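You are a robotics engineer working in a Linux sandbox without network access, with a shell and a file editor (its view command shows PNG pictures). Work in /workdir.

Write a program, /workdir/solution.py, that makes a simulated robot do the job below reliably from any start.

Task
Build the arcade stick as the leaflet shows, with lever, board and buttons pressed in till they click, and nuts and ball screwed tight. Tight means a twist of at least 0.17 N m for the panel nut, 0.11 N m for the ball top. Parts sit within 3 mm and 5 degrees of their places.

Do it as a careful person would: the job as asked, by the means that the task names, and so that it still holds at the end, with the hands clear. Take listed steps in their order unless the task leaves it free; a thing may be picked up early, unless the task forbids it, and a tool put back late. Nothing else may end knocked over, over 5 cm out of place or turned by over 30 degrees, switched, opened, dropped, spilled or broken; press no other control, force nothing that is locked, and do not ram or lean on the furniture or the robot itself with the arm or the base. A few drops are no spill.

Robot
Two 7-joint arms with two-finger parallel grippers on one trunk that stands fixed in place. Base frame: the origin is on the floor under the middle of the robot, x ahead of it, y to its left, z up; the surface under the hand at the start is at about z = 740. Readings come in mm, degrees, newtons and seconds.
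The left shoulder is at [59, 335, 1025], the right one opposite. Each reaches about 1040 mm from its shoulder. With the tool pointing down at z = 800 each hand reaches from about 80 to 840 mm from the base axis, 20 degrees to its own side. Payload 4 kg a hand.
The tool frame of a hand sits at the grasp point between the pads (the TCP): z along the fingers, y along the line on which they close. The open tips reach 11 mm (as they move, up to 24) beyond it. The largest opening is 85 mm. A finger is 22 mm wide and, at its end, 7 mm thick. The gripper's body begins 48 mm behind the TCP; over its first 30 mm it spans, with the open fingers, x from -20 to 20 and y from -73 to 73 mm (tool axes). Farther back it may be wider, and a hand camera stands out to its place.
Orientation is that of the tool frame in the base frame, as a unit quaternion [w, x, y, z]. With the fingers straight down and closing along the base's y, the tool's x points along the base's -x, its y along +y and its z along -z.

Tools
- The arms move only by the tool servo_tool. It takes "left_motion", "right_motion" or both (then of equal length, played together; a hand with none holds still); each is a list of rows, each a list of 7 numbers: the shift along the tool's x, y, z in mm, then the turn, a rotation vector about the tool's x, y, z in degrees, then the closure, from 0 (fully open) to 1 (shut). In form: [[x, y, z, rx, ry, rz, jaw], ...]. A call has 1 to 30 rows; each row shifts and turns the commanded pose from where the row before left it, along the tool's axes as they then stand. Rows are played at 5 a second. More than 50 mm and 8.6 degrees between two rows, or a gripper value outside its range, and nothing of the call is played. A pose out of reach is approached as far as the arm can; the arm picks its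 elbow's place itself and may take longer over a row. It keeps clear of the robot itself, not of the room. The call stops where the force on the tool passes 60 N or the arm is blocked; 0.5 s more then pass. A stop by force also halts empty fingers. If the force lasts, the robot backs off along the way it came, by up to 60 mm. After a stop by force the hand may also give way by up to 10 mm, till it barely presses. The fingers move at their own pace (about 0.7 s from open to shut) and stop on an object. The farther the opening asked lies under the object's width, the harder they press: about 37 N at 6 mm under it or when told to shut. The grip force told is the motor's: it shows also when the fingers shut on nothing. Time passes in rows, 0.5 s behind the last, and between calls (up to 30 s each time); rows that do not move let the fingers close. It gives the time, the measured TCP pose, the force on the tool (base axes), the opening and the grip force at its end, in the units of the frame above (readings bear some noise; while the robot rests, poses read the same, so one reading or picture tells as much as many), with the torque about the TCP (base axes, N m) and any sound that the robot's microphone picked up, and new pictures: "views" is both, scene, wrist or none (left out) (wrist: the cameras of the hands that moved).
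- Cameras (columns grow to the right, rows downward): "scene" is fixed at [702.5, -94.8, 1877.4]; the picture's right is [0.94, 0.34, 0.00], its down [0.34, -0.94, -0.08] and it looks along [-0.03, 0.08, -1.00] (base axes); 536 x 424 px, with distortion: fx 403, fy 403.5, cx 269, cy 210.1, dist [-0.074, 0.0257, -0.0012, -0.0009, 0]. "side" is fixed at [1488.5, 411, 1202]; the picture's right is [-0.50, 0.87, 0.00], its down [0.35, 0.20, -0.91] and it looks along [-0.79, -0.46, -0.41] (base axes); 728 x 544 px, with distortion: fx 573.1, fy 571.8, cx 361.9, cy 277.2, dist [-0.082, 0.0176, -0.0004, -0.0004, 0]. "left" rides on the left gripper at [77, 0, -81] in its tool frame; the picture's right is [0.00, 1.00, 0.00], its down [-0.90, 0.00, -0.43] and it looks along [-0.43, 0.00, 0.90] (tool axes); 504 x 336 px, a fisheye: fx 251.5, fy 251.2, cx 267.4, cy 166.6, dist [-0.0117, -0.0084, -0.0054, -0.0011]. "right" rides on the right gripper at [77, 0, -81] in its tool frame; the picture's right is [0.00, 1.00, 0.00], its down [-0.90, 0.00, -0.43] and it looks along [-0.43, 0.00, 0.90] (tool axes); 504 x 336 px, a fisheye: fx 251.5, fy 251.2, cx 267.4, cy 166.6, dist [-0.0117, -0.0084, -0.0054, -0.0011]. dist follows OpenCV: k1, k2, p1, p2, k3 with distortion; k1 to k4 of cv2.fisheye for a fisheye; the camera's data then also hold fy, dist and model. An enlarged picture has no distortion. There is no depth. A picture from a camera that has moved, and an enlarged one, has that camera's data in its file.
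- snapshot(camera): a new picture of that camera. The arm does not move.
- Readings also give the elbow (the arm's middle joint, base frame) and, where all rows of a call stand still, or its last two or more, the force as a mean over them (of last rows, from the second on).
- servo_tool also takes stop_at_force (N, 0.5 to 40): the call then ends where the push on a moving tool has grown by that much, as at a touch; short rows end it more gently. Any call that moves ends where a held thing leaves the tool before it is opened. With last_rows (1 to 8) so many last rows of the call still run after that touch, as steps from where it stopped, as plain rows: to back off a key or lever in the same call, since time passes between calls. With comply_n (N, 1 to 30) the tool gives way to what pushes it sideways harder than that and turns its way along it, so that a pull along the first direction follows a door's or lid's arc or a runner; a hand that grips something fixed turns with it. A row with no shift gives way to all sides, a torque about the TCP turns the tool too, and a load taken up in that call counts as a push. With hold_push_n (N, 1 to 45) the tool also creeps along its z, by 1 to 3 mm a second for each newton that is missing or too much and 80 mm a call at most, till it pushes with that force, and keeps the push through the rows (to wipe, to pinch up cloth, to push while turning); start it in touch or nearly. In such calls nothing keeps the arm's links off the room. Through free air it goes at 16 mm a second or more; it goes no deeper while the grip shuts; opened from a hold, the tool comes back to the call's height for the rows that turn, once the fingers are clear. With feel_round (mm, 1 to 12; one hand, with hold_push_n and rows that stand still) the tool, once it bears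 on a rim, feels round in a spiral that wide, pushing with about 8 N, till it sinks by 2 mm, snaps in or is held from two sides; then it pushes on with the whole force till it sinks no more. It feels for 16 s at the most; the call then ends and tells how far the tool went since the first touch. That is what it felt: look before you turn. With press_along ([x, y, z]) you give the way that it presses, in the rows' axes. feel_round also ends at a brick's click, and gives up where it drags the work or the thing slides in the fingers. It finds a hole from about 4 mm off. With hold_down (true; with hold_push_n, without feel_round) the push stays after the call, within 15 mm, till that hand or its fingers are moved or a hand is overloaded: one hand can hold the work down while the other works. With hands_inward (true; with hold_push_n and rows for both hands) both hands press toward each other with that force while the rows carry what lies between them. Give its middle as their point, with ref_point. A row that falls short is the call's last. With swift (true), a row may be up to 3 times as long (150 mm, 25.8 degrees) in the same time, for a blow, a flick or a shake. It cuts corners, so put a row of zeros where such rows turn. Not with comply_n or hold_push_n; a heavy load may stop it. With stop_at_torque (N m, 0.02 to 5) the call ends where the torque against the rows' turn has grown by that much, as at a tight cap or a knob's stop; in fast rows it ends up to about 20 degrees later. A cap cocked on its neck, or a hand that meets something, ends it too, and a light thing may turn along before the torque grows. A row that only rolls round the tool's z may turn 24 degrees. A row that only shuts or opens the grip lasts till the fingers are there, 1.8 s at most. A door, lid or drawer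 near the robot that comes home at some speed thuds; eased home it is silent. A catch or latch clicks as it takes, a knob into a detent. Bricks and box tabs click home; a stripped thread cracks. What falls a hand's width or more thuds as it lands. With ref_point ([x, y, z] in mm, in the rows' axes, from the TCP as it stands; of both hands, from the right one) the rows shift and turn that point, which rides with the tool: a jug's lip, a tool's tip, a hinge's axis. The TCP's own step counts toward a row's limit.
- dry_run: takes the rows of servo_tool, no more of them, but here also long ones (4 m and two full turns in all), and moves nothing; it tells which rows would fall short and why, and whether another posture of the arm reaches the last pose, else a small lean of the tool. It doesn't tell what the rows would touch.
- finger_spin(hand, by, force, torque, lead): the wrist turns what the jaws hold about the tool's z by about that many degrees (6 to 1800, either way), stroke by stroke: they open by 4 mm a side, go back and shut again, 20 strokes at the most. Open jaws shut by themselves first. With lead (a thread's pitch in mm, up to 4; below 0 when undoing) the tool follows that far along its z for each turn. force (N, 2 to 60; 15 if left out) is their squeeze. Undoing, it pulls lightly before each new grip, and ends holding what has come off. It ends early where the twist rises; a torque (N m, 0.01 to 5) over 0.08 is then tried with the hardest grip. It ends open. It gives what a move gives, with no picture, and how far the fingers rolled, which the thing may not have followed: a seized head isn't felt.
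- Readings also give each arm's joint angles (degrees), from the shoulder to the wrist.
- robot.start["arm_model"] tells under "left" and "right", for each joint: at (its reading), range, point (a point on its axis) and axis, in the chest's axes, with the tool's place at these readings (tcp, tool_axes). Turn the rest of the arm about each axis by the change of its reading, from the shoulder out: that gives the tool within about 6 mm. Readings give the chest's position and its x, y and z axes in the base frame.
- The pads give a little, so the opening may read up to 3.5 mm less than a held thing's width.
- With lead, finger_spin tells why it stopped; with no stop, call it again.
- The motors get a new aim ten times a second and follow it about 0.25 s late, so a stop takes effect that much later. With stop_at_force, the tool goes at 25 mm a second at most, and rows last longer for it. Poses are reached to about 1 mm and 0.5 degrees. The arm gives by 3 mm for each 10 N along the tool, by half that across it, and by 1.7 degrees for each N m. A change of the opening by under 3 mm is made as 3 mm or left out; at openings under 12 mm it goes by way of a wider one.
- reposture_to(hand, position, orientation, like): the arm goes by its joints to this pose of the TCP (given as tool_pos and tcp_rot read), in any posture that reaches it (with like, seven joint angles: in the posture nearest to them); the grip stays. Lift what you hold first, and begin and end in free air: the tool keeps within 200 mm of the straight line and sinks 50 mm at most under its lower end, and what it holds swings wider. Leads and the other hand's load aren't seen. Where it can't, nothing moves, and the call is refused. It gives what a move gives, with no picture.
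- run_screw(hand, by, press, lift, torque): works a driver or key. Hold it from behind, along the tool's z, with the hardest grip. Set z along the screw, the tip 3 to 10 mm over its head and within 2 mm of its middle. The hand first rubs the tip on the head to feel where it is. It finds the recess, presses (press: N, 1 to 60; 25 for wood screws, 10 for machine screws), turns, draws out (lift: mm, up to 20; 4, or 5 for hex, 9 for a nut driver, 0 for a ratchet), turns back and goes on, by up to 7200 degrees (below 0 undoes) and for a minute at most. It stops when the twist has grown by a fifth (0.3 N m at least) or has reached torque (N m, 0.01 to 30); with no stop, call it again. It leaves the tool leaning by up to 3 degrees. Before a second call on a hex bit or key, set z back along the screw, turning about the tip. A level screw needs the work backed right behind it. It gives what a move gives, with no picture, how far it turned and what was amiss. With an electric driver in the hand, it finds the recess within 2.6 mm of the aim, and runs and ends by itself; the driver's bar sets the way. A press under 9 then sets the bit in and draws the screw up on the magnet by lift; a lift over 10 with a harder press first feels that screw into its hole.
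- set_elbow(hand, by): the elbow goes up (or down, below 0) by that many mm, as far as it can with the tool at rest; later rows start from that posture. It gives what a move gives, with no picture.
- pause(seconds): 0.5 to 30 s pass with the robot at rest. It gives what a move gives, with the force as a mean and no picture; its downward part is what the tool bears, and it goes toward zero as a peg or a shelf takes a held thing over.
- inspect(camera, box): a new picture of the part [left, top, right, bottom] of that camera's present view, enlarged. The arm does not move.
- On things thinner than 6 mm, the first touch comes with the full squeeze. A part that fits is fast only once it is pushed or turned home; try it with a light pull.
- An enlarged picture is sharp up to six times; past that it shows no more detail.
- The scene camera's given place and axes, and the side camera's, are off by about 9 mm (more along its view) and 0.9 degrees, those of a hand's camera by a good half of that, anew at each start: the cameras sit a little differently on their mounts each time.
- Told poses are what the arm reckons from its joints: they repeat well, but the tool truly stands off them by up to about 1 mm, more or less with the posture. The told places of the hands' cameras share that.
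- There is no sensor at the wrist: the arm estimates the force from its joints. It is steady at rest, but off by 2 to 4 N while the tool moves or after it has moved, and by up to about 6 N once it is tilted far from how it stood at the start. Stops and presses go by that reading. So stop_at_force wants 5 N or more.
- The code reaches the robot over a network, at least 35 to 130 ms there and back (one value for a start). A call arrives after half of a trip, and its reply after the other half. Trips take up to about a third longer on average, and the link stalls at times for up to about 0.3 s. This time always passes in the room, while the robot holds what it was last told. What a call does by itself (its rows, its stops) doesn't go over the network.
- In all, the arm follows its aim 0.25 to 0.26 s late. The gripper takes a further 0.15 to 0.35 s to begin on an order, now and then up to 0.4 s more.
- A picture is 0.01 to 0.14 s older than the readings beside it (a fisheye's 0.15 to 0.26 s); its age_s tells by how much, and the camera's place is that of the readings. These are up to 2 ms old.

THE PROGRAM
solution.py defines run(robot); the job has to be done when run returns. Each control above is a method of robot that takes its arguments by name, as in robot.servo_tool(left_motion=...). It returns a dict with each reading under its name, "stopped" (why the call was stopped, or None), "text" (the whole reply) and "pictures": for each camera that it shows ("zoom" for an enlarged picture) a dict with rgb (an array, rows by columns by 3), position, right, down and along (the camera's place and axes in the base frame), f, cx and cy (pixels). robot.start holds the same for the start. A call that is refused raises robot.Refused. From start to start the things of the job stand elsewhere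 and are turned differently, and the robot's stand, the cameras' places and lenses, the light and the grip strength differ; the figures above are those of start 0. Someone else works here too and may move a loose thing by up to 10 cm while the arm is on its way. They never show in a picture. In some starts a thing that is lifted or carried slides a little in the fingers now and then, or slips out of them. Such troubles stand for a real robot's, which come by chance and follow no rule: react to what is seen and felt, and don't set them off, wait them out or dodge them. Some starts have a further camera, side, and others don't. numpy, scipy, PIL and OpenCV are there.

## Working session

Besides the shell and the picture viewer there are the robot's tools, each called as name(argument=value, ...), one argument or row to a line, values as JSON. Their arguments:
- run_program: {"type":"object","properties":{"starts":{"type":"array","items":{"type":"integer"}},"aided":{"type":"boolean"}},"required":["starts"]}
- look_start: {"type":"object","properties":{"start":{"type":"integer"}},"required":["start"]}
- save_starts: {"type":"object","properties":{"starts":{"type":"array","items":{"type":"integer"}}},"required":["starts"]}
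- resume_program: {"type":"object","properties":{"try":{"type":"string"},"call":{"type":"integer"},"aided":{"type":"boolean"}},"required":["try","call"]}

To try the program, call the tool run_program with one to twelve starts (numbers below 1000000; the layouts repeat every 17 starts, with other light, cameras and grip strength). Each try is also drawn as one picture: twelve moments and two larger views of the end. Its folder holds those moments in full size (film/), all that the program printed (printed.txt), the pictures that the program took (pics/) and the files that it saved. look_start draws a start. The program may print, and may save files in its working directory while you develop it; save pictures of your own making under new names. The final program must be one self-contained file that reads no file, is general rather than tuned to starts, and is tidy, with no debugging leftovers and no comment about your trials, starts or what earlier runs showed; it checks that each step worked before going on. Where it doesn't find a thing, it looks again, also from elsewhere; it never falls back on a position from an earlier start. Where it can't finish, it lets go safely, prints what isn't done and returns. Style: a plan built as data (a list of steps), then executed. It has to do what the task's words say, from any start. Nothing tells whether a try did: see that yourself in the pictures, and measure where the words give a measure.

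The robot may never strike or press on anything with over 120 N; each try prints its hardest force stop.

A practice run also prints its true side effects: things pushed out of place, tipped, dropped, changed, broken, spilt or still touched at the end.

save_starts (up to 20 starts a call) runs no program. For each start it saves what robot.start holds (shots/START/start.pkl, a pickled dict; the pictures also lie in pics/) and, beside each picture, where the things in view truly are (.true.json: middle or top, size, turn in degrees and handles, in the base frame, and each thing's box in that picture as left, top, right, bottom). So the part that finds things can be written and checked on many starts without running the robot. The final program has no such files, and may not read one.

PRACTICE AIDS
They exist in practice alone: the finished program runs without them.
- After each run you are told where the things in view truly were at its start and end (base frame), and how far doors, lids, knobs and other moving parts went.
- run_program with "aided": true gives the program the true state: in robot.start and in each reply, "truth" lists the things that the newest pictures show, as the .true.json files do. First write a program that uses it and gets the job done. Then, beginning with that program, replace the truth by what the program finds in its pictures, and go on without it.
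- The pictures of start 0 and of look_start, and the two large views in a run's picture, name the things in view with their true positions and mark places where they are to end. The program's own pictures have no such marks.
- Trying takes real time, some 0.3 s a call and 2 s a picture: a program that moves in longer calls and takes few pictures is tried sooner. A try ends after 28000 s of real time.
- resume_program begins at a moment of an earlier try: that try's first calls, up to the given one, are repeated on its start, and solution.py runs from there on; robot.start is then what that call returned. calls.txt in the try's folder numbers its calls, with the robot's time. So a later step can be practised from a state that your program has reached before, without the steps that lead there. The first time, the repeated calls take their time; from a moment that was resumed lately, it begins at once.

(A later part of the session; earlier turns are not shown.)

```bash
cd /workdir && wc -l src/*.py && cat src/a_geom.py src/b_kin.py src/c_shot.py
```

```text
   93 src/a_geom.py
   83 src/b_kin.py
  134 src/c_shot.py
  232 src/d_solid.py
  132 src/e_parts.py
  230 src/f_hand.py
  150 src/g_sight.py
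  165 src/h_bench.py
  230 src/i_carry.py
  237 src/j_build.py
 1686 total
import collections
import functools
import itertools
import math

import cv2
import numpy as np
from scipy.optimize import least_squares
from scipy.spatial.transform import Rotation

# ---------------------------------------------------------------- geometry

X, Y, Z = np.eye(3)


def unit(v):
    v = np.asarray(v, float)
    return v / (np.sqrt((v * v).sum(-1, keepdims=True)) + 1e-12)


def wrap(deg, period=360.0):
    return (deg + period / 2) % period - period / 2


def heading(deg):
    return np.array([math.cos(math.radians(deg)), math.sin(math.radians(deg)), 0.0])


def bearing(v):
    return math.degrees(math.atan2(v[1], v[0]))


def rot(vec_deg):
    return cv2.Rodrigues(np.radians(np.asarray(vec_deg, float)))[0]


def rotvec(R):
    return np.degrees(Rotation.from_matrix(R[:3, :3]).as_rotvec())


def frame(R=np.eye(3), p=(0, 0, 0)):
    T = np.eye(4)
    T[:3, :3], T[:3, 3] = R, p
    return T


def flat(x, y, z, yaw):
    return frame(rot(Z * yaw), (x, y, z))


def inverse(T):
    return frame(T[:3, :3].T, -T[:3, :3].T @ T[:3, 3])


def apply(T, P):
    return np.asarray(P, float) @ T[:3, :3].T + T[:3, 3]


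def shifted(T, d):
    return frame(T[:3, :3], T[:3, 3] + d)


def backed(T, mm):
    return shifted(T, -mm * T[:3, 2])


def turned(T, vec_deg, pivot):
    R = rot(vec_deg)
    return frame(R @ T[:3, :3], pivot + R @ (T[:3, 3] - pivot))


def tool_pose(p, yaw, lean=0.0):
    """Fingers down with the camera towards yaw; lean swings the fingers towards the camera's side."""
    x = heading(yaw)
    return frame(np.column_stack([x, np.cross(-Z, x), -Z]) @ rot(Y * lean), p)


def between(A, B, s):
    R = A[:3, :3] @ rot(s * rotvec(A[:3, :3].T @ B[:3, :3]))
    return frame(R, A[:3, 3] + s * (B[:3, 3] - A[:3, 3]))


def gap(A, B):
    return np.linalg.norm(A[:3, 3] - B[:3, 3]), np.linalg.norm(rotvec(A[:3, :3].T @ B[:3, :3]))


def glide(A, B, steps, laps=0):
    """Poses from A to B: a straight line, the shortest swing of the fingers, and a roll with extra laps."""
    axis = np.cross(A[:3, 2], B[:3, 2])
    swing = unit(axis) * math.degrees(math.atan2(np.linalg.norm(axis), A[:3, 2] @ B[:3, 2]))
    roll = rotvec((rot(swing) @ A[:3, :3]).T @ B[:3, :3])[2] + 360 * laps
    return [frame(rot(swing * s) @ A[:3, :3] @ rot(Z * roll * s), A[:3, 3] + s * (B[:3, 3] - A[:3, 3]))
            for s in np.arange(1, steps + 1) / steps]


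# ---------------------------------------------------------------- arm kinematics

WRIST = 309.5
SWIVELS = (0, -25, 25, -55, 55, -90, 90)


class Kinematics:
    """One arm as a chain of axes, from the model that the robot tells at the start."""

    def __init__(self, model, chest):
        self.zero = np.array(model["at"], float)
        self.low, self.high = np.array(model["range"], float).T
        self.points = apply(chest, model["point"])
        self.axes = unit(model["axis"]) @ chest[:3, :3].T
        u, _, vt = np.linalg.svd(np.array(model["tool_axes"], float).T)
        self.home = chest @ frame(u @ vt, model["tcp"])
        self.cross = np.array([np.cross(np.eye(3), a) for a in self.axes])
        self.square = self.cross @ self.cross
        self.shoulder = self.points[1]
        self.senses = np.sign(self.chain(np.zeros(7))[2][0, :, 2])
        self.roll_sense = np.sign(self.axes[6] @ self.home[:3, 2])

    def chain(self, Q):
        """Tool poses, joint points and joint axes for a batch of postures."""
        a = np.radians(np.atleast_2d(Q) - self.zero)[..., None, None]
        steps = np.eye(3) + np.sin(a) * self.cross + (1 - np.cos(a)) * self.square
        n = len(a)
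        R, p = np.tile(np.eye(3), (n, 1, 1)), np.zeros((n, 3))
        points, axes = np.empty((n, 7, 3)), np.empty((n, 7, 3))
        for j in range(7):
            points[:, j], axes[:, j] = R @ self.points[j] + p, R @ self.axes[j]
            R = R @ steps[:, j]
            p = points[:, j] - R @ self.points[j]
        T = np.tile(np.eye(4), (n, 1, 1))
        T[:, :3, :3], T[:, :3, 3] = R @ self.home[:3, :3], R @ self.home[:3, 3] + p
        return T, points, axes

    def solve(self, goals, seeds, rounds=25):
        """Damped least squares from each seed; gives the postures and which of them reach their goal."""
        Q = np.array(np.atleast_2d(seeds), float)
        goals = np.broadcast_to(goals, (len(Q), 4, 4))
        miss = np.full(len(Q), np.inf)
        for _ in range(rounds):
            live = np.flatnonzero(miss > 0.2)
            if not len(live):
                break
            T, points, axes = self.chain(Q[live])
            turn = Rotation.from_matrix(goals[live, :3, :3] @ T[:, :3, :3].transpose(0, 2, 1)).as_rotvec()
            error = np.hstack([goals[live, :3, 3] - T[:, :3, 3], 250 * turn])
            miss[live] = np.linalg.norm(error, axis=1)
            J = np.concatenate([np.cross(axes, T[:, None, :3, 3] - points), 250 * axes], 2)
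            damping = (20 + 8 * miss[live])[:, None, None] * np.eye(6)
            step = np.degrees(J @ np.linalg.solve(J.transpose(0, 2, 1) @ J + damping, error[..., None]))[..., 0]
            Q[live] += step / np.maximum(1, np.abs(step).max(1, keepdims=True) / 25)
            Q[live, 3] = np.maximum(Q[live, 3], 3)
        return Q, miss < 1.0

    def slack(self, Q):
        """Degrees left to the nearest joint limit."""
        return np.minimum(Q - self.low, self.high - Q).min(-1)

    def span(self, goals):
        """Distance from the shoulder to the wrist."""
        return np.linalg.norm(goals[..., :3, 3] - WRIST * goals[..., :3, 2] - self.shoulder, axis=-1)

    def postures(self, goals):
        """For each goal, postures with the elbow swung to several sides: (goal's index, posture) arrays."""
        index = np.repeat(np.arange(len(goals)), len(SWIVELS))
        goals = goals[index]
        Q = np.tile([0.0, 50, 0, 70, 0, 60, 0], (len(index), 1))
        Q[:, 2] = np.resize(SWIVELS, len(Q))
        Q[:, 4] = -0.7 * Q[:, 2]
        have = self.chain(Q)[1][:, 5] - self.shoulder
        want = goals[:, :3, 3] - WRIST * goals[:, :3, 2] - self.shoulder
        Q[:, 0] = self.senses[0] * np.degrees(np.arctan2(want[:, 1], want[:, 0]) - np.arctan2(have[:, 1], have[:, 0]))
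        rest = self.chain(Q)[0][:, :3, :3].transpose(0, 2, 1) @ goals[:, :3, :3]
        Q[:, 6] = self.senses[6] * np.degrees(np.arctan2(rest[:, 1, 0] - rest[:, 0, 1], rest[:, 0, 0] + rest[:, 1, 1]))
        Q, reached = self.solve(goals, Q, 35)
        Q = wrap(Q)
        keep = reached & (self.slack(Q) > 6) & (Q[:, 1] > -25)
        return index[keep], Q[keep]


# ---------------------------------------------------------------- pictures

# Brightness and two colour differences; these weigh more, so that shadows count for less than things.
TONES = np.array([[12, 12, 12], [60, -60, 0], [30, 30, -60]], np.float32)


class Shot:
    """A picture with its lens and the camera's pose in the base frame."""

    def __init__(self, picture, fix=np.eye(4)):
        self.rgb = np.asarray(picture["rgb"], np.float32)
        u, _, vt = np.linalg.svd(np.column_stack([picture["right"], picture["down"], picture["along"]]))
        self.told = frame(u @ vt, picture["position"])
        self.pose = self.told @ fix
        self.f = np.array([picture["f"], picture.get("fy", picture["f"])], float)
        self.centre = np.array([picture["cx"], picture["cy"]], float)
        self.dist = picture.get("dist")
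        self.fisheye = picture.get("model") == "fisheye"
        self.size = np.array(self.rgb.shape[1::-1])
        self.hidden = np.zeros(self.rgb.shape[:2], np.uint8)
        self.smooth = cv2.GaussianBlur(self.rgb, (0, 0), 0.7)
        self.tone = cv2.transform(np.log(self.smooth + 30), TONES)
        self.fields, self.blockers = {}, []

    @property
    def eye(self):
        return self.pose[:3, 3]

    def bend(self, xy):
        if self.dist is None:
            return xy
        k, r2 = self.dist, (xy * xy).sum(-1, keepdims=True) + 1e-12
        if self.fisheye:
            t = np.arctan(np.sqrt(r2))
            s = np.minimum(t * t, 1.4)
            return xy * t * (1 + s * (k[0] + s * (k[1] + s * (k[2] + s * k[3])))) / np.sqrt(r2)
        r2 = np.minimum(r2, 1.5)
        p = np.array([k[3], k[2]])
        return xy * (1 + r2 * (k[0] + r2 * (k[1] + r2 * k[4])) + 2 * (xy @ p)[..., None]) + r2 * p

    def project(self, P):
        d = (np.asarray(P, float) - self.eye) @ self.pose[:3, :3]
        return self.bend(d[..., :2] / np.maximum(d[..., 2:], 1e-3)) * self.f + self.centre

    def rays(self, uv):
        seen = (np.asarray(uv, float) - self.centre) / self.f
        xy = seen + 1e-9
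        for _ in range(40 if self.dist is not None else 0):
            xy = xy + seen - self.bend(xy)
        return unit(np.concatenate([xy, np.ones_like(xy[..., :1])], -1) @ self.pose[:3, :3].T)

    def on_plane(self, uv, z):
        d = self.rays(uv)
        return self.eye + d * (z - self.eye[2]) / d[..., 2:]

    def shows(self, uv, margin=2):
        inside = ((uv >= margin) & (uv < self.size - 1 - margin)).all(-1)
        at = np.clip(uv, 0, self.size - 1).astype(int)
        return inside & (self.hidden[at[..., 1], at[..., 0]] == 0)

    def colours(self, uv, image=None):
        image = self.rgb if image is None else image
        grid = np.asarray(uv, np.float32)
        grid = grid if grid.ndim == 3 else grid.reshape(-1, 1, 2)
        out = cv2.remap(image, grid, None, cv2.INTER_LINEAR, borderMode=cv2.BORDER_REPLICATE)
        return out.reshape(np.shape(uv)[:-1] + image.shape[2:])

    def hide(self, mask):
        self.hidden = self.hidden | mask
        for key, field in self.fields.items():
            if key != "tints":
                field[1:-1, 1:-1][mask > 0] = 0

    def scale(self, P):
        """Pixels per millimetre at P."""
        across = unit(np.cross(P - self.eye, self.pose[:3, 1]))
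        return float(np.linalg.norm(self.project(P + across) - self.project(P)))


def reduced(picture, k):
    """An enlarged picture, scaled down by k."""
    rgb = cv2.resize(np.asarray(picture["rgb"]), None, fx=k, fy=k, interpolation=cv2.INTER_AREA)
    return dict(picture, rgb=rgb, f=k * picture["f"], fy=k * picture.get("fy", picture["f"]),
                cx=k * (picture["cx"] + 0.5) - 0.5, cy=k * (picture["cy"] + 0.5) - 0.5)


def top_view(whole, tiles, low, high, plane):
    """A picture and its enlarged tiles, redrawn as seen straight down with 1 mm a pixel on the plane."""
    eye = whole.eye
    xs, ys = np.meshgrid(np.arange(low[0], high[0]), np.arange(high[1], low[1], -1))
    P = np.dstack([xs, ys, np.full(xs.shape, plane)]).astype(np.float32)
    uv = whole.project(P)
    rgb, seen = whole.colours(uv), whole.shows(uv)
    plain = rgb.copy()
    for tile in tiles:
        uv = tile.project(P)
        inside = tile.shows(uv, 4) & seen
        if inside.sum() > 500:
            sharp = tile.colours(uv)[inside]
            rgb[inside] = sharp * np.median((plain[inside][::7] + 1) / (sharp[::7] + 1), axis=0)
    view = Shot({"rgb": rgb, "position": eye, "right": X, "down": -Y, "along": -Z, "f": eye[2] - plane,
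                 "cx": eye[0] - low[0], "cy": high[1] - eye[1]})
    view.hidden = (~seen).astype(np.uint8)
    return view


def ramp(value, off, on):
    return np.clip((value - off) / (on - off), 0, 1)


def tints(shot):
    """Per pixel, how much it looks like each of the kit's colours, as against the table round it."""
    if "tints" not in shot.fields:
        image = np.clip(shot.smooth, 1, 255)
        hue, sat, value = cv2.split(cv2.cvtColor(image / 255, cv2.COLOR_RGB2HSV))
        woody = (shot.hidden == 0) & (sat > 0.3) & (value > 0.15) & (hue > 14) & (hue < 40)
        wood = np.median(hue[woody]) if woody.sum() > 500 else 28.0
        small = cv2.resize(image, None, fx=0.125, fy=0.125, interpolation=cv2.INTER_AREA).astype(np.uint8)
        ground = cv2.resize(cv2.medianBlur(small, 15), tuple(shot.size.tolist())) + 1.0
        hue = wrap(hue - wood)
        out = {"red": ramp(hue, -10, -15) * ramp(hue, -65, -50) * ramp(sat, 0.25, 0.4),
               "yellow": ramp(hue, 7, 12) * ramp(hue, 45, 35) * ramp(sat, 0.15, 0.3),
               "green": ramp(np.abs(hue - 100), 60, 45) * ramp(sat, 0.12, 0.25),
               "blue": ramp(np.abs(wrap(hue + 170)), 40, 25) * ramp(sat, 0.12, 0.25)}
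        out = {name: tint * ramp(value, 0.05, 0.1) for name, tint in out.items()}
        neutral = np.maximum(ramp(sat, 0.42, 0.28), ramp(value, 0.16, 0.1))
        out["white"] = ramp(image[..., 2] / ground[..., 2], 1.08, 1.25) * neutral
        out["black"] = ramp(image[..., 0] / ground[..., 0], 0.85, 0.7) * neutral
        out["brass"] = np.maximum(out["yellow"], out["white"])
        out["grey"] = neutral
        shot.fields["tints"] = {name: (tint * (shot.hidden == 0)).astype(np.float32) for name, tint in out.items()}
    return shot.fields["tints"]
```

```bash
cd /workdir && cat src/d_solid.py src/e_parts.py
```

```text
# ---------------------------------------------------------------- shapes and how they are matched to pictures

class Solid:
    """Upright cylinders (x, y, r, z0, z1), boxes (low, high), a sphere, and rings and patches drawn on them."""

    def __init__(self, cylinders=(), boxes=(), sphere=None, rings=(), patches=()):
        self.cylinders = np.array(cylinders, float).reshape(-1, 5)
        self.boxes = np.array(boxes, float).reshape(-1, 2, 3)
        self.sphere, self.rings, self.patches = sphere, list(rings), list(patches)
        self.cloud = self.lines(4.0)[0] if sphere is None else sphere * unit(
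            np.array([[math.cos(2.4 * i), math.sin(2.4 * i), math.tan(math.asin(i / 100 - 0.995))] for i in range(200)]))
        self.middle = (self.cloud.min(0) + self.cloud.max(0)) / 2
        self.radius = np.linalg.norm(self.cloud - self.middle, axis=1).max()

    @staticmethod
    def ring(centre, r, step, u=X, v=Y):
        a = np.linspace(0, 2 * np.pi, max(12, int(2 * np.pi * r / step)), endpoint=False)[:, None]
        return centre + r * (np.cos(a) * u + np.sin(a) * v), np.cos(a) * v - np.sin(a) * u

    @staticmethod
    def segment(a, b, step):
        n = max(2, int(np.linalg.norm(b - a) / step))
        return a + (b - a) * (np.arange(n)[:, None] + 0.5) / n, np.tile(unit(b - a), (n, 1))

    def trace(self, rings, boxes, step):
        out = [(np.zeros((0, 3)), np.zeros((0, 3)))] + [self.ring((x, y, z), r, step) for x, y, r, z in rings]
        for box in np.array(boxes, float):
            for axis in np.flatnonzero(box[1] - box[0] > 0):
                starts = {(box[i, 0], box[j, 1], box[k, 2]) for i, j, k in np.ndindex(2, 2, 2) if (i, j, k)[axis] == 0}
                out += [self.segment(np.array(a), a + np.eye(3)[axis] * (box[1] - box[0]), step) for a in sorted(starts)]
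        return tuple(map(np.vstack, zip(*out)))

    @functools.cache
    def lines(self, step):
        """Points and directions along the edges of its cylinders and boxes."""
        return self.trace([(x, y, r, z) for x, y, r, *ends in self.cylinders for z in ends], self.boxes, step)

    @functools.cache
    def drawn(self, step):
        return self.trace(self.rings, self.patches, step)

    def distance(self, P):
        """How far each point is from the solid; below 0 inside."""
        out = np.linalg.norm(P, axis=1) - self.sphere if self.sphere else np.full(len(P), np.inf)
        excess = [np.maximum(low - P, P - high) for low, high in self.boxes]
        excess += [np.c_[np.hypot(P[:, 0] - x, P[:, 1] - y) - r, np.maximum(z0 - P[:, 2], P[:, 2] - z1)]
                   for x, y, r, z0, z1 in self.cylinders]
        for e in excess:
            out = np.minimum(out, np.linalg.norm(np.maximum(e, 0), axis=1) + np.minimum(e.max(1), 0))
        return out

    def hides(self, P, eye, grow=-0.12):
        """Whether the solid lies between the eye and each point."""
        d = eye - P + 1e-7
        blocked = np.zeros(len(P), bool)
        for low, high in self.boxes:
            a, b = (low - grow - P) / d, (high + grow - P) / d
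            blocked |= np.maximum(np.minimum(a, b).max(1), 0) < np.minimum(np.maximum(a, b).min(1), 1)
        for x, y, r, z0, z1 in self.cylinders:
            q, dd = P[:, :2] - (x, y), (d[:, :2] ** 2).sum(1)
            mid = -(q * d[:, :2]).sum(1) / dd
            half = np.sqrt(np.maximum(mid ** 2 - ((q * q).sum(1) - (r + grow) ** 2) / dd, 0))
            a, b = (z0 - grow - P[:, 2]) / d[:, 2], (z1 + grow - P[:, 2]) / d[:, 2]
            blocked |= np.maximum(np.maximum(mid - half, np.minimum(a, b)), 0) < np.minimum(mid + half, np.maximum(a, b))
        if self.sphere:
            along = np.clip(-(P * d).sum(1) / (d * d).sum(1), 0, 1)[:, None]
            blocked |= np.linalg.norm(P + along * d, axis=1) < self.sphere + grow
        return blocked

    def edges(self, eye, step):
        """The edges seen from the eye, in the solid's own frame: points, directions, and weights that favour its rim."""
        out = [self.drawn(step), self.lines(step)]
        for x, y, r, z0, z1 in self.cylinders:
            to_eye = eye - (x, y, eye[2])
            far = np.linalg.norm(to_eye)
            if far > 1.2 * r and z1 - z0 > 2.5:
                for sign in (1, -1):
                    foot = r * heading(bearing(to_eye) + sign * math.degrees(math.acos(r / far))) + (x, y, 0)
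                    out.append(self.segment(foot + z0 * Z, foot + z1 * Z, step))
        if self.sphere:
            k, u = self.sphere / np.linalg.norm(eye), unit(np.cross(eye, (0.3, 0.9, 0.01)))
            out.append(self.ring(eye * k * k, self.sphere * math.sqrt(1 - k * k), step, u, np.cross(unit(eye), u)))
        P, D = map(np.vstack, zip(*out))
        seen = ~self.hides(P, eye)
        P, D, drawn = P[seen], D[seen], (np.arange(len(P)) < len(self.drawn(step)[0]))[seen]
        side, behind = 0.5 * unit(np.cross(D, eye - P)), P + 2 * self.radius * unit(P - eye)
        inner = self.hides(np.vstack([behind + side, behind - side]), eye).reshape(2, -1).all(0)
        return P, D, np.where(inner & ~drawn, 0.3, 1.0)


def merged(parts):
    """One solid of several, each with a pose that is square to the axes."""
    cylinders, boxes, rings, patches = [], [], [], []
    for solid, T in parts:
        cylinders += [(*apply(T, (x, y, 0))[:2], r, *(np.array(ends) + T[2, 3])) for x, y, r, *ends in solid.cylinders]
        rings += [(*apply(T, (x, y, 0))[:2], r, z + T[2, 3]) for x, y, r, z in solid.rings]
        cylinders += [(*T[:2, 3], solid.sphere, T[2, 3] - solid.sphere, T[2, 3] + solid.sphere)] if solid.sphere else []
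        boxes += [np.sort(apply(T, corners), 0).round(3) for corners in solid.boxes]
        patches += [np.sort(apply(T, corners), 0).round(3) for corners in solid.patches]
    return Solid(cylinders, boxes, None, rings, patches)


def outline(shot, solid, T, step=None):
    """Where a solid's visible edges fall in a picture: points in space, pixels, normals and weights."""
    if step is None:
        step = max(3.0 / shot.scale(apply(T, solid.middle)), solid.radius / 100)
        step = 2.0 ** round(math.log2(step))
    P, D, weight = solid.edges(apply(inverse(T), shot.eye), step)
    P, D = apply(T, P), D @ T[:3, :3].T
    uv = shot.project(P)
    along = shot.project(P + 0.2 * D) - uv
    size = np.linalg.norm(along, axis=1)
    keep = size > 0.25 * (np.percentile(size, 80) if len(size) else 0)
    for blocker, place in shot.blockers:
        back = inverse(place)
        keep &= ~blocker.hides(apply(back, P), apply(back, shot.eye), 0.8)
    return P[keep], uv[keep], unit(along[keep])[:, ::-1] * (1, -1), weight[keep]


def silhouette(shot, solid, T, grow=0.0):
    mask = np.zeros(shot.hidden.shape, np.uint8)
    hull = cv2.convexHull(np.clip(shot.project(apply(T, solid.cloud)), -3000, 3000).round().astype(np.int32))
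    cv2.fillConvexPoly(mask, hull, 1)
    width = int(round(2 * abs(grow) * shot.scale(apply(T, solid.middle))))
    if width:
        cv2.polylines(mask, [hull], True, int(grow > 0), min(width, 200))
    return mask


def doubled(normal):
    return np.c_[normal[:, 0] ** 2 - normal[:, 1] ** 2, 2 * normal[:, 0] * normal[:, 1]]


def edge_field(shot, blur):
    """Per pixel, with a blank border: how clearly an edge runs there, as a vector at twice its normal's angle."""
    if blur not in shot.fields:
        image = cv2.GaussianBlur(shot.tone, (0, 0), math.sqrt(blur ** 2 - 0.5))
        gx, gy = (cv2.Sobel(image, cv2.CV_32F, *k, scale=0.125) for k in ((1, 0), (0, 1)))
        xx, yy, xy = (cv2.transform(a * b, np.ones((1, 3))) for a, b in ((gx, gx), (gy, gy), (gx, gy)))
        field = np.dstack([xx - yy, 2 * xy]) * ((shot.hidden == 0) / (xx + yy + np.float32(1.2 / blur ** 1.4)))[..., None]
        shot.fields[blur] = np.pad(field, ((1, 1), (1, 1), (0, 0)))
    return shot.fields[blur]


def search(shot, solid, poses, reach, slide=(X, Y)):
    """Tries each pose slid by up to reach mm; gives (score, pose) pairs, the best first."""
    found = []
    for T in poses:
        middle = apply(T, solid.middle)
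        _, uv, normal, weight = outline(shot, solid, T)
        span = int(reach * shot.scale(middle)) + 1
        keep = np.flatnonzero(((uv > -span) & (uv < shot.size + span)).all(1))
        if len(keep) < 8:
            continue
        keep = keep[np.linspace(0, len(keep) - 1, min(len(keep), 200)).astype(int)]
        uv, wanted = uv[keep], doubled(normal[keep]) * weight[keep, None] / weight[keep].sum()
        soft = 1.0 if span < 16 else 2.0 if span < 40 else 4.0
        stride = max(int(soft), span // 80)
        offsets = np.arange(-(span // stride), span // stride + 1) * stride
        field = edge_field(shot, soft)
        cols = np.clip(uv[:, :1].round().astype(int) + offsets, -1, shot.size[0]) + 1
        rows = np.clip(uv[:, 1:].round().astype(int) + offsets, -1, shot.size[1]) + 1
        patch = field.reshape(-1, 2).take(rows[:, :, None] * field.shape[1] + cols[:, None, :], axis=0)
        score = (patch.reshape(len(uv), -1, 2) @ np.float32(wanted)[..., None]).sum(0).reshape(len(offsets), -1)
        score[np.hypot(offsets[:, None], offsets) > span] = -1
        i, j = np.unravel_index(score.argmax(), score.shape)
        ray = shot.rays(shot.project(middle) + (offsets[j], offsets[i]))
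        up = np.cross(*slide)
        found.append((float(score[i, j]), shifted(T, shot.eye + ray * ((middle - shot.eye) @ up) / (ray @ up) - middle)))
    return sorted(found, key=lambda pair: -pair[0])


def agreement(shot, solid, T):
    """How well the picture's edges run along the solid's visible outline: 0 by chance, 1 at best."""
    _, uv, normal, weight = outline(shot, solid, T)
    shown = shot.shows(uv)
    if shown.sum() < np.clip(0.25 * len(uv), 10, 80):
        return 0.0
    field = shot.colours(uv[shown] + 1, edge_field(shot, 1.0))
    return float(np.average((field * doubled(normal[shown])).sum(1), weights=weight[shown]))


def edge_offsets(shot, uv, normal, span):
    """For each outline point, the distance along its normal to the nearest clear edge, and its strength."""
    s = np.arange(-span - 1.5, span + 1.6, 0.5)
    across = normal[:, None, ::-1] * (1, -1)
    line = uv[:, None] + s[:, None] * normal[:, None]
    profile = sum(shot.colours(line + k * across, shot.tone) for k in (-1.2, 0, 1.2)) / 3
    slope = np.linalg.norm(profile[:, 2:] - profile[:, :-2], axis=2)
    before, here, after, s = slope[:, :-2], slope[:, 1:-1], slope[:, 2:], s[2:-2]
    merit = np.where((here >= before) & (here > after), here / (here + 3) * np.exp(-0.5 * (s / span) ** 2), 0)
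    rows, k = np.arange(len(uv)), merit.argmax(1)
    a, b, c = before[rows, k], here[rows, k], after[rows, k]
    offset = s[k] + 0.25 * (a - c) / np.minimum(a - 2 * b + c, -1e-6)
    usable = (merit[rows, k] > 0) & shot.shows(line[:, 0]) & shot.shows(line[:, -1])
    return np.where(usable, offset, 0), usable * b * b / (b * b + 2.0)


def refine(shots, solid, T, freedom, axes=np.eye(3), pivot=None, spans=(4, 3, 2, 2, 1.5)):
    """Fits a pose to the edges in the pictures.

    freedom: how far it may plausibly shift (mm) and turn (degrees) along the given axes.
    """
    start, centre = T, apply(T, solid.middle) if pivot is None else pivot
    freedom, total = np.asarray(freedom, float), np.zeros(6)

    def moved(p):
        return shifted(turned(start, axes @ p[3:], centre), axes @ p[:3])

    for span in spans:
        rows, offsets, weights = [], [], []
        for shot in shots:
            P, uv, normal, _ = outline(shot, solid, T)
            if not len(P):
                continue
            offset, weight = edge_offsets(shot, uv, normal, span)
            shifts = [axes[:, k] for k in range(3)] + [np.radians(np.cross(axes[:, k], P - centre)) for k in range(3)]
            rows.append(np.column_stack([((shot.project(P + 0.1 * d) - uv) * normal).sum(1) * 10 for d in shifts]))
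            offsets.append(offset)
            weights.append(weight)
        if not rows:
            return T
        J, offset, weight = np.vstack(rows) * freedom, np.concatenate(offsets), np.concatenate(weights)
        step, prior = np.zeros(6), total / np.maximum(freedom, 1e-9)
        for width in span * np.array([0.8, 0.5, 0.35, 0.3, 0.3]):
            w = weight / (1 + ((offset - J @ step) / width) ** 2) ** 2
            step = np.linalg.solve(J.T @ (w[:, None] * J) + 3 * np.eye(6), J.T @ (w * offset) - 3 * prior)
        total = total + step * freedom
        T = moved(total)
    return T


# ---------------------------------------------------------------- the kit, in mm; origins lie under the middle

TABLE = 740.0
FLOOR, RIM, DECK = 8.0, 50.0, 54.0
LEVER_AT, BOARD_AT = (-82, -24), (-70, 42)
STUDS = [(-115, 58), (115, 58)]
BUTTON_HOLES = {"red": [(-20, -57), (-20, -17)], "yellow": [(19, -44), (19, -4)],
                "green": [(58, -44), (58, -4)], "blue": [(97, -51), (97, -11)]}
BIG_HOLES = [hole for column in BUTTON_HOLES.values() for hole in column]
SMALL_HOLES = [(19, 56), (58, 56)]
EASEL_LEAN = 29.7


class Grip(collections.namedtuple("Grip", "point closing width bite play", defaults=[14.0])):
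    """The fingers close along closing (None: any way across the thing's axis), their tips bite past the point."""

    @property
    def opening(self):
        return self.width + self.play


class Kind:
    """A kind of thing.

    rests: how it can lie, as its frame over a point of the table. period: the turn after which it is the same.
    grips: the first one is for fitting it. pinches: rough grips, only for setting it elsewhere.
    """

    def __init__(self, solid, grips=(), pinches=(), period=0, lying=None, inverted=None, height=0.0, usual="upright"):
        self.solid, self.grips, self.pinches, self.period, self.usual = solid, list(grips), list(pinches), period, usual
        self.rests = {"upright": frame(p=Z * height)}
        for name, tilt in (("lying", lying), ("inverted", inverted)):
            if tilt:
                R = rot(Y * tilt)
                low = (solid.cloud @ R.T)[:, 2].min()
                self.rests[name] = frame(R, -(R @ solid.middle) * (1, 1, 0) - low * Z)


def box(x, y, z0, z1, at=(0, 0)):
    return (at[0] - x, at[1] - y, z0), (at[0] + x, at[1] + y, z1)


def slants(point, u, v, bite):
    """Grips at a slant on the rectangle that u and v span round the point."""
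    ways = [math.cos(a) * unit(u) + math.sin(a) * unit(v) for a in np.radians(range(15, 180, 15))]
    return [Grip(point, way, abs(way @ u) + abs(way @ v), bite) for way in ways]


def button(r, flange, plunger, usual):
    solid = Solid([(0, 0, r, 2.7, 27), (0, 0, flange, 27, 29.7), (0, 0, plunger, 30.7, 34), (0, 0, r - 2, 0, 2.6)])
    return Kind(solid, [Grip((0, 0, 28.3), None, 2 * flange, 5)], slants((0, 0, 17), 2 * flange * Y, 33 * Z, 8), lying=85, inverted=180, usual=usual)


BRACKETS = [box(*size, 15, 15, np.add(LEVER_AT, np.multiply(at, (i, j))))
            for i in (-1, 1) for j in (-1, 1) for size, at in (((6, 1.5), (20, 27.9)), ((1.5, 6), (27.9, 20)))]
CASE = Kind(Solid(
    [(x, y, r, FLOOR, top) for x, y in STUDS for r, top in ((6, RIM), (3, 66))]
    + [(BOARD_AT[0] + x, BOARD_AT[1], r, FLOOR, top) for x in (-24, 24) for r, top in ((5, 13.5), (2, 19))],
    [box(130, 1.5, 0, RIM, (0, y)) for y in (-83.5, 83.5)] + [box(1.5, 85, 0, RIM, (x, 0)) for x in (-128.5, 128.5)]
    + [box(130, 85, 0, FLOOR)], patches=BRACKETS + [box(126.3, 81.6, FLOOR, FLOOR)]), period=360)
CASE_MARKS = Solid(CASE.solid.cylinders, patches=BRACKETS)
PANEL = Kind(Solid(
    boxes=[box(130, 85, 0, 4)],
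    rings=[(x, y, r, 4) for holes, r in ((BIG_HOLES, 15), (SMALL_HOLES, 12), ([LEVER_AT], 8), (STUDS, 3.3))
           for x, y in holes]),
    [Grip((*np.mean(pair, 0), 4), Y, 10, 10, 21) for pair in BUTTON_HOLES.values()], period=360, height=12.0)
LEVER = Kind(
    Solid([(0, 0, 10, 32.5, 35), (0, 0, 3.9, 35, 79.5), (0, 0, 3, 79.5, 88)], [box(26, 26, 0, 30), box(26, 26, 30, 32.5)],
          patches=[box(13.2, 0, 8.7, 22.5, (0, s)) for s in (-26, 26)] + [box(0, 13.2, 8.7, 22.5, (s, 0)) for s in (-26, 26)]),
    [Grip((0, 0, 29), Y, 52, 6.5), Grip((0, 0, 18), Y, 52, 8)],
    slants((-4, 0, 16), 52 * Y, 32.5 * Z, 9) + [Grip((-17, 0, 16), Z, 32.5, 3), Grip((0, 0, 52), Y, 7.8, 7)],
    period=90, lying=90, usual="lying")
BOARD = Kind(
    Solid(boxes=[box(30, 17, 0, 1.6)] + [box(17, 4.5, 1.6, 13, (0, y)) for y in (-12.5, 12.5)],
          rings=[(x, 0, 2.4, 1.6) for x in (-24, 24)], patches=[box(5, 5, 3, 3)]),
    [Grip((0, 0, 8), Y, 34, 4.5)], slants((0, 0, 8), 34 * Y, 34 * X, 4.5), period=180)
BUTTON, SMALL = button(14.85, 17, 12.7, "upright"), button(11.85, 14, 9.7, "lying")
NUT = Kind(Solid([(0, 0, 12.8, 0, 10)], rings=[(0, 0, 3.3, 10)]), [Grip((0, 0, 6), None, 25.6, 2.5)])
SLEEVE = Kind(Solid([(0, 0, 7, 0, 40.6)], rings=[(0, 0, 4.3, 40.6)]), [Grip((0, 0, 28), None, 14, 5)], lying=90)
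COVER = Kind(Solid([(0, 0, 19, 0, 1.6), (0, 0, 9.6, 1.6, 11.4)], rings=[(0, 0, 7.2, 11.4)]), [Grip((0, 0, 7), None, 19.2, 3.5)])
BALL = Kind(Solid(sphere=17.5), [Grip((0, 0, 0), None, 35, 8)], height=17.3)
LEAFLET = Kind(Solid(boxes=[((-210, -3, 0), (210, 0, 305))]), period=360)
LEAFLET.rests["upright"] = frame(rot(X * EASEL_LEAN), Z)
EASEL_FOOT = Solid(boxes=[((-210, -180, 0), (210, -10, 12)), ((-180, -165, 0), (180, -95, 160))])


class Thing:
    def __init__(self, name, kind, colour=None, pose=None):
        self.name, self.kind, self.colour, self.pose = name, kind, colour, pose
        self.solid, self.fitted = kind.solid, False

    @property
    def middle(self):
        return apply(self.pose, self.kind.solid.middle)

    @property
    def rest(self):
        up = self.pose[2, 2]
        return "upright" if up > 0.7 else "inverted" if up < -0.7 else "lying"

    def bodies(self, pose=None):
        """The solids that it stands in the way with."""
        pose = self.pose if pose is None else pose
        foot = [(EASEL_FOOT, pose @ inverse(LEAFLET.rests["upright"]))] if self.kind is LEAFLET else []
        return [(self.solid, pose)] + foot


def kit():
    things = [Thing("leaflet", LEAFLET, "grey"), Thing("case", CASE, "grey"), Thing("lever", LEVER, "white"),
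              Thing("board", BOARD, "green"), Thing("panel", PANEL, "grey"), Thing("sleeve", SLEEVE, "red"),
              Thing("dust cover", COVER, "black"), Thing("ball", BALL, "red")]
    for _ in range(2):
        things += [Thing("nut", NUT, "brass"), Thing("small button", SMALL, "white")]
        things += [Thing(colour + " button", BUTTON, colour) for colour in BUTTON_HOLES]
    return things


def clearance(bodies, centres, radii):
    """For each row of spheres, the least room between them and the bodies, counted up to 40 mm."""
    P, r = centres.reshape(-1, 3), np.broadcast_to(radii, centres.shape[:-1]).ravel()
    room = np.full(len(P), 40.0)
    for solid, T in bodies:
        corners = apply(T, solid.cloud)
        low, high = corners.min(0) - 40, corners.max(0) + 40
        near = np.flatnonzero(P[:, 2] - r < high[2])
        for axis in (0, 1):
            near = near[(P[near, axis] + r[near] > low[axis]) & (P[near, axis] - r[near] < high[axis])]
        if len(near):
            room[near] = np.minimum(room[near], solid.distance(apply(inverse(T), P[near])) - r[near])
    return room.reshape(centres.shape[:-1]).min(-1)
```

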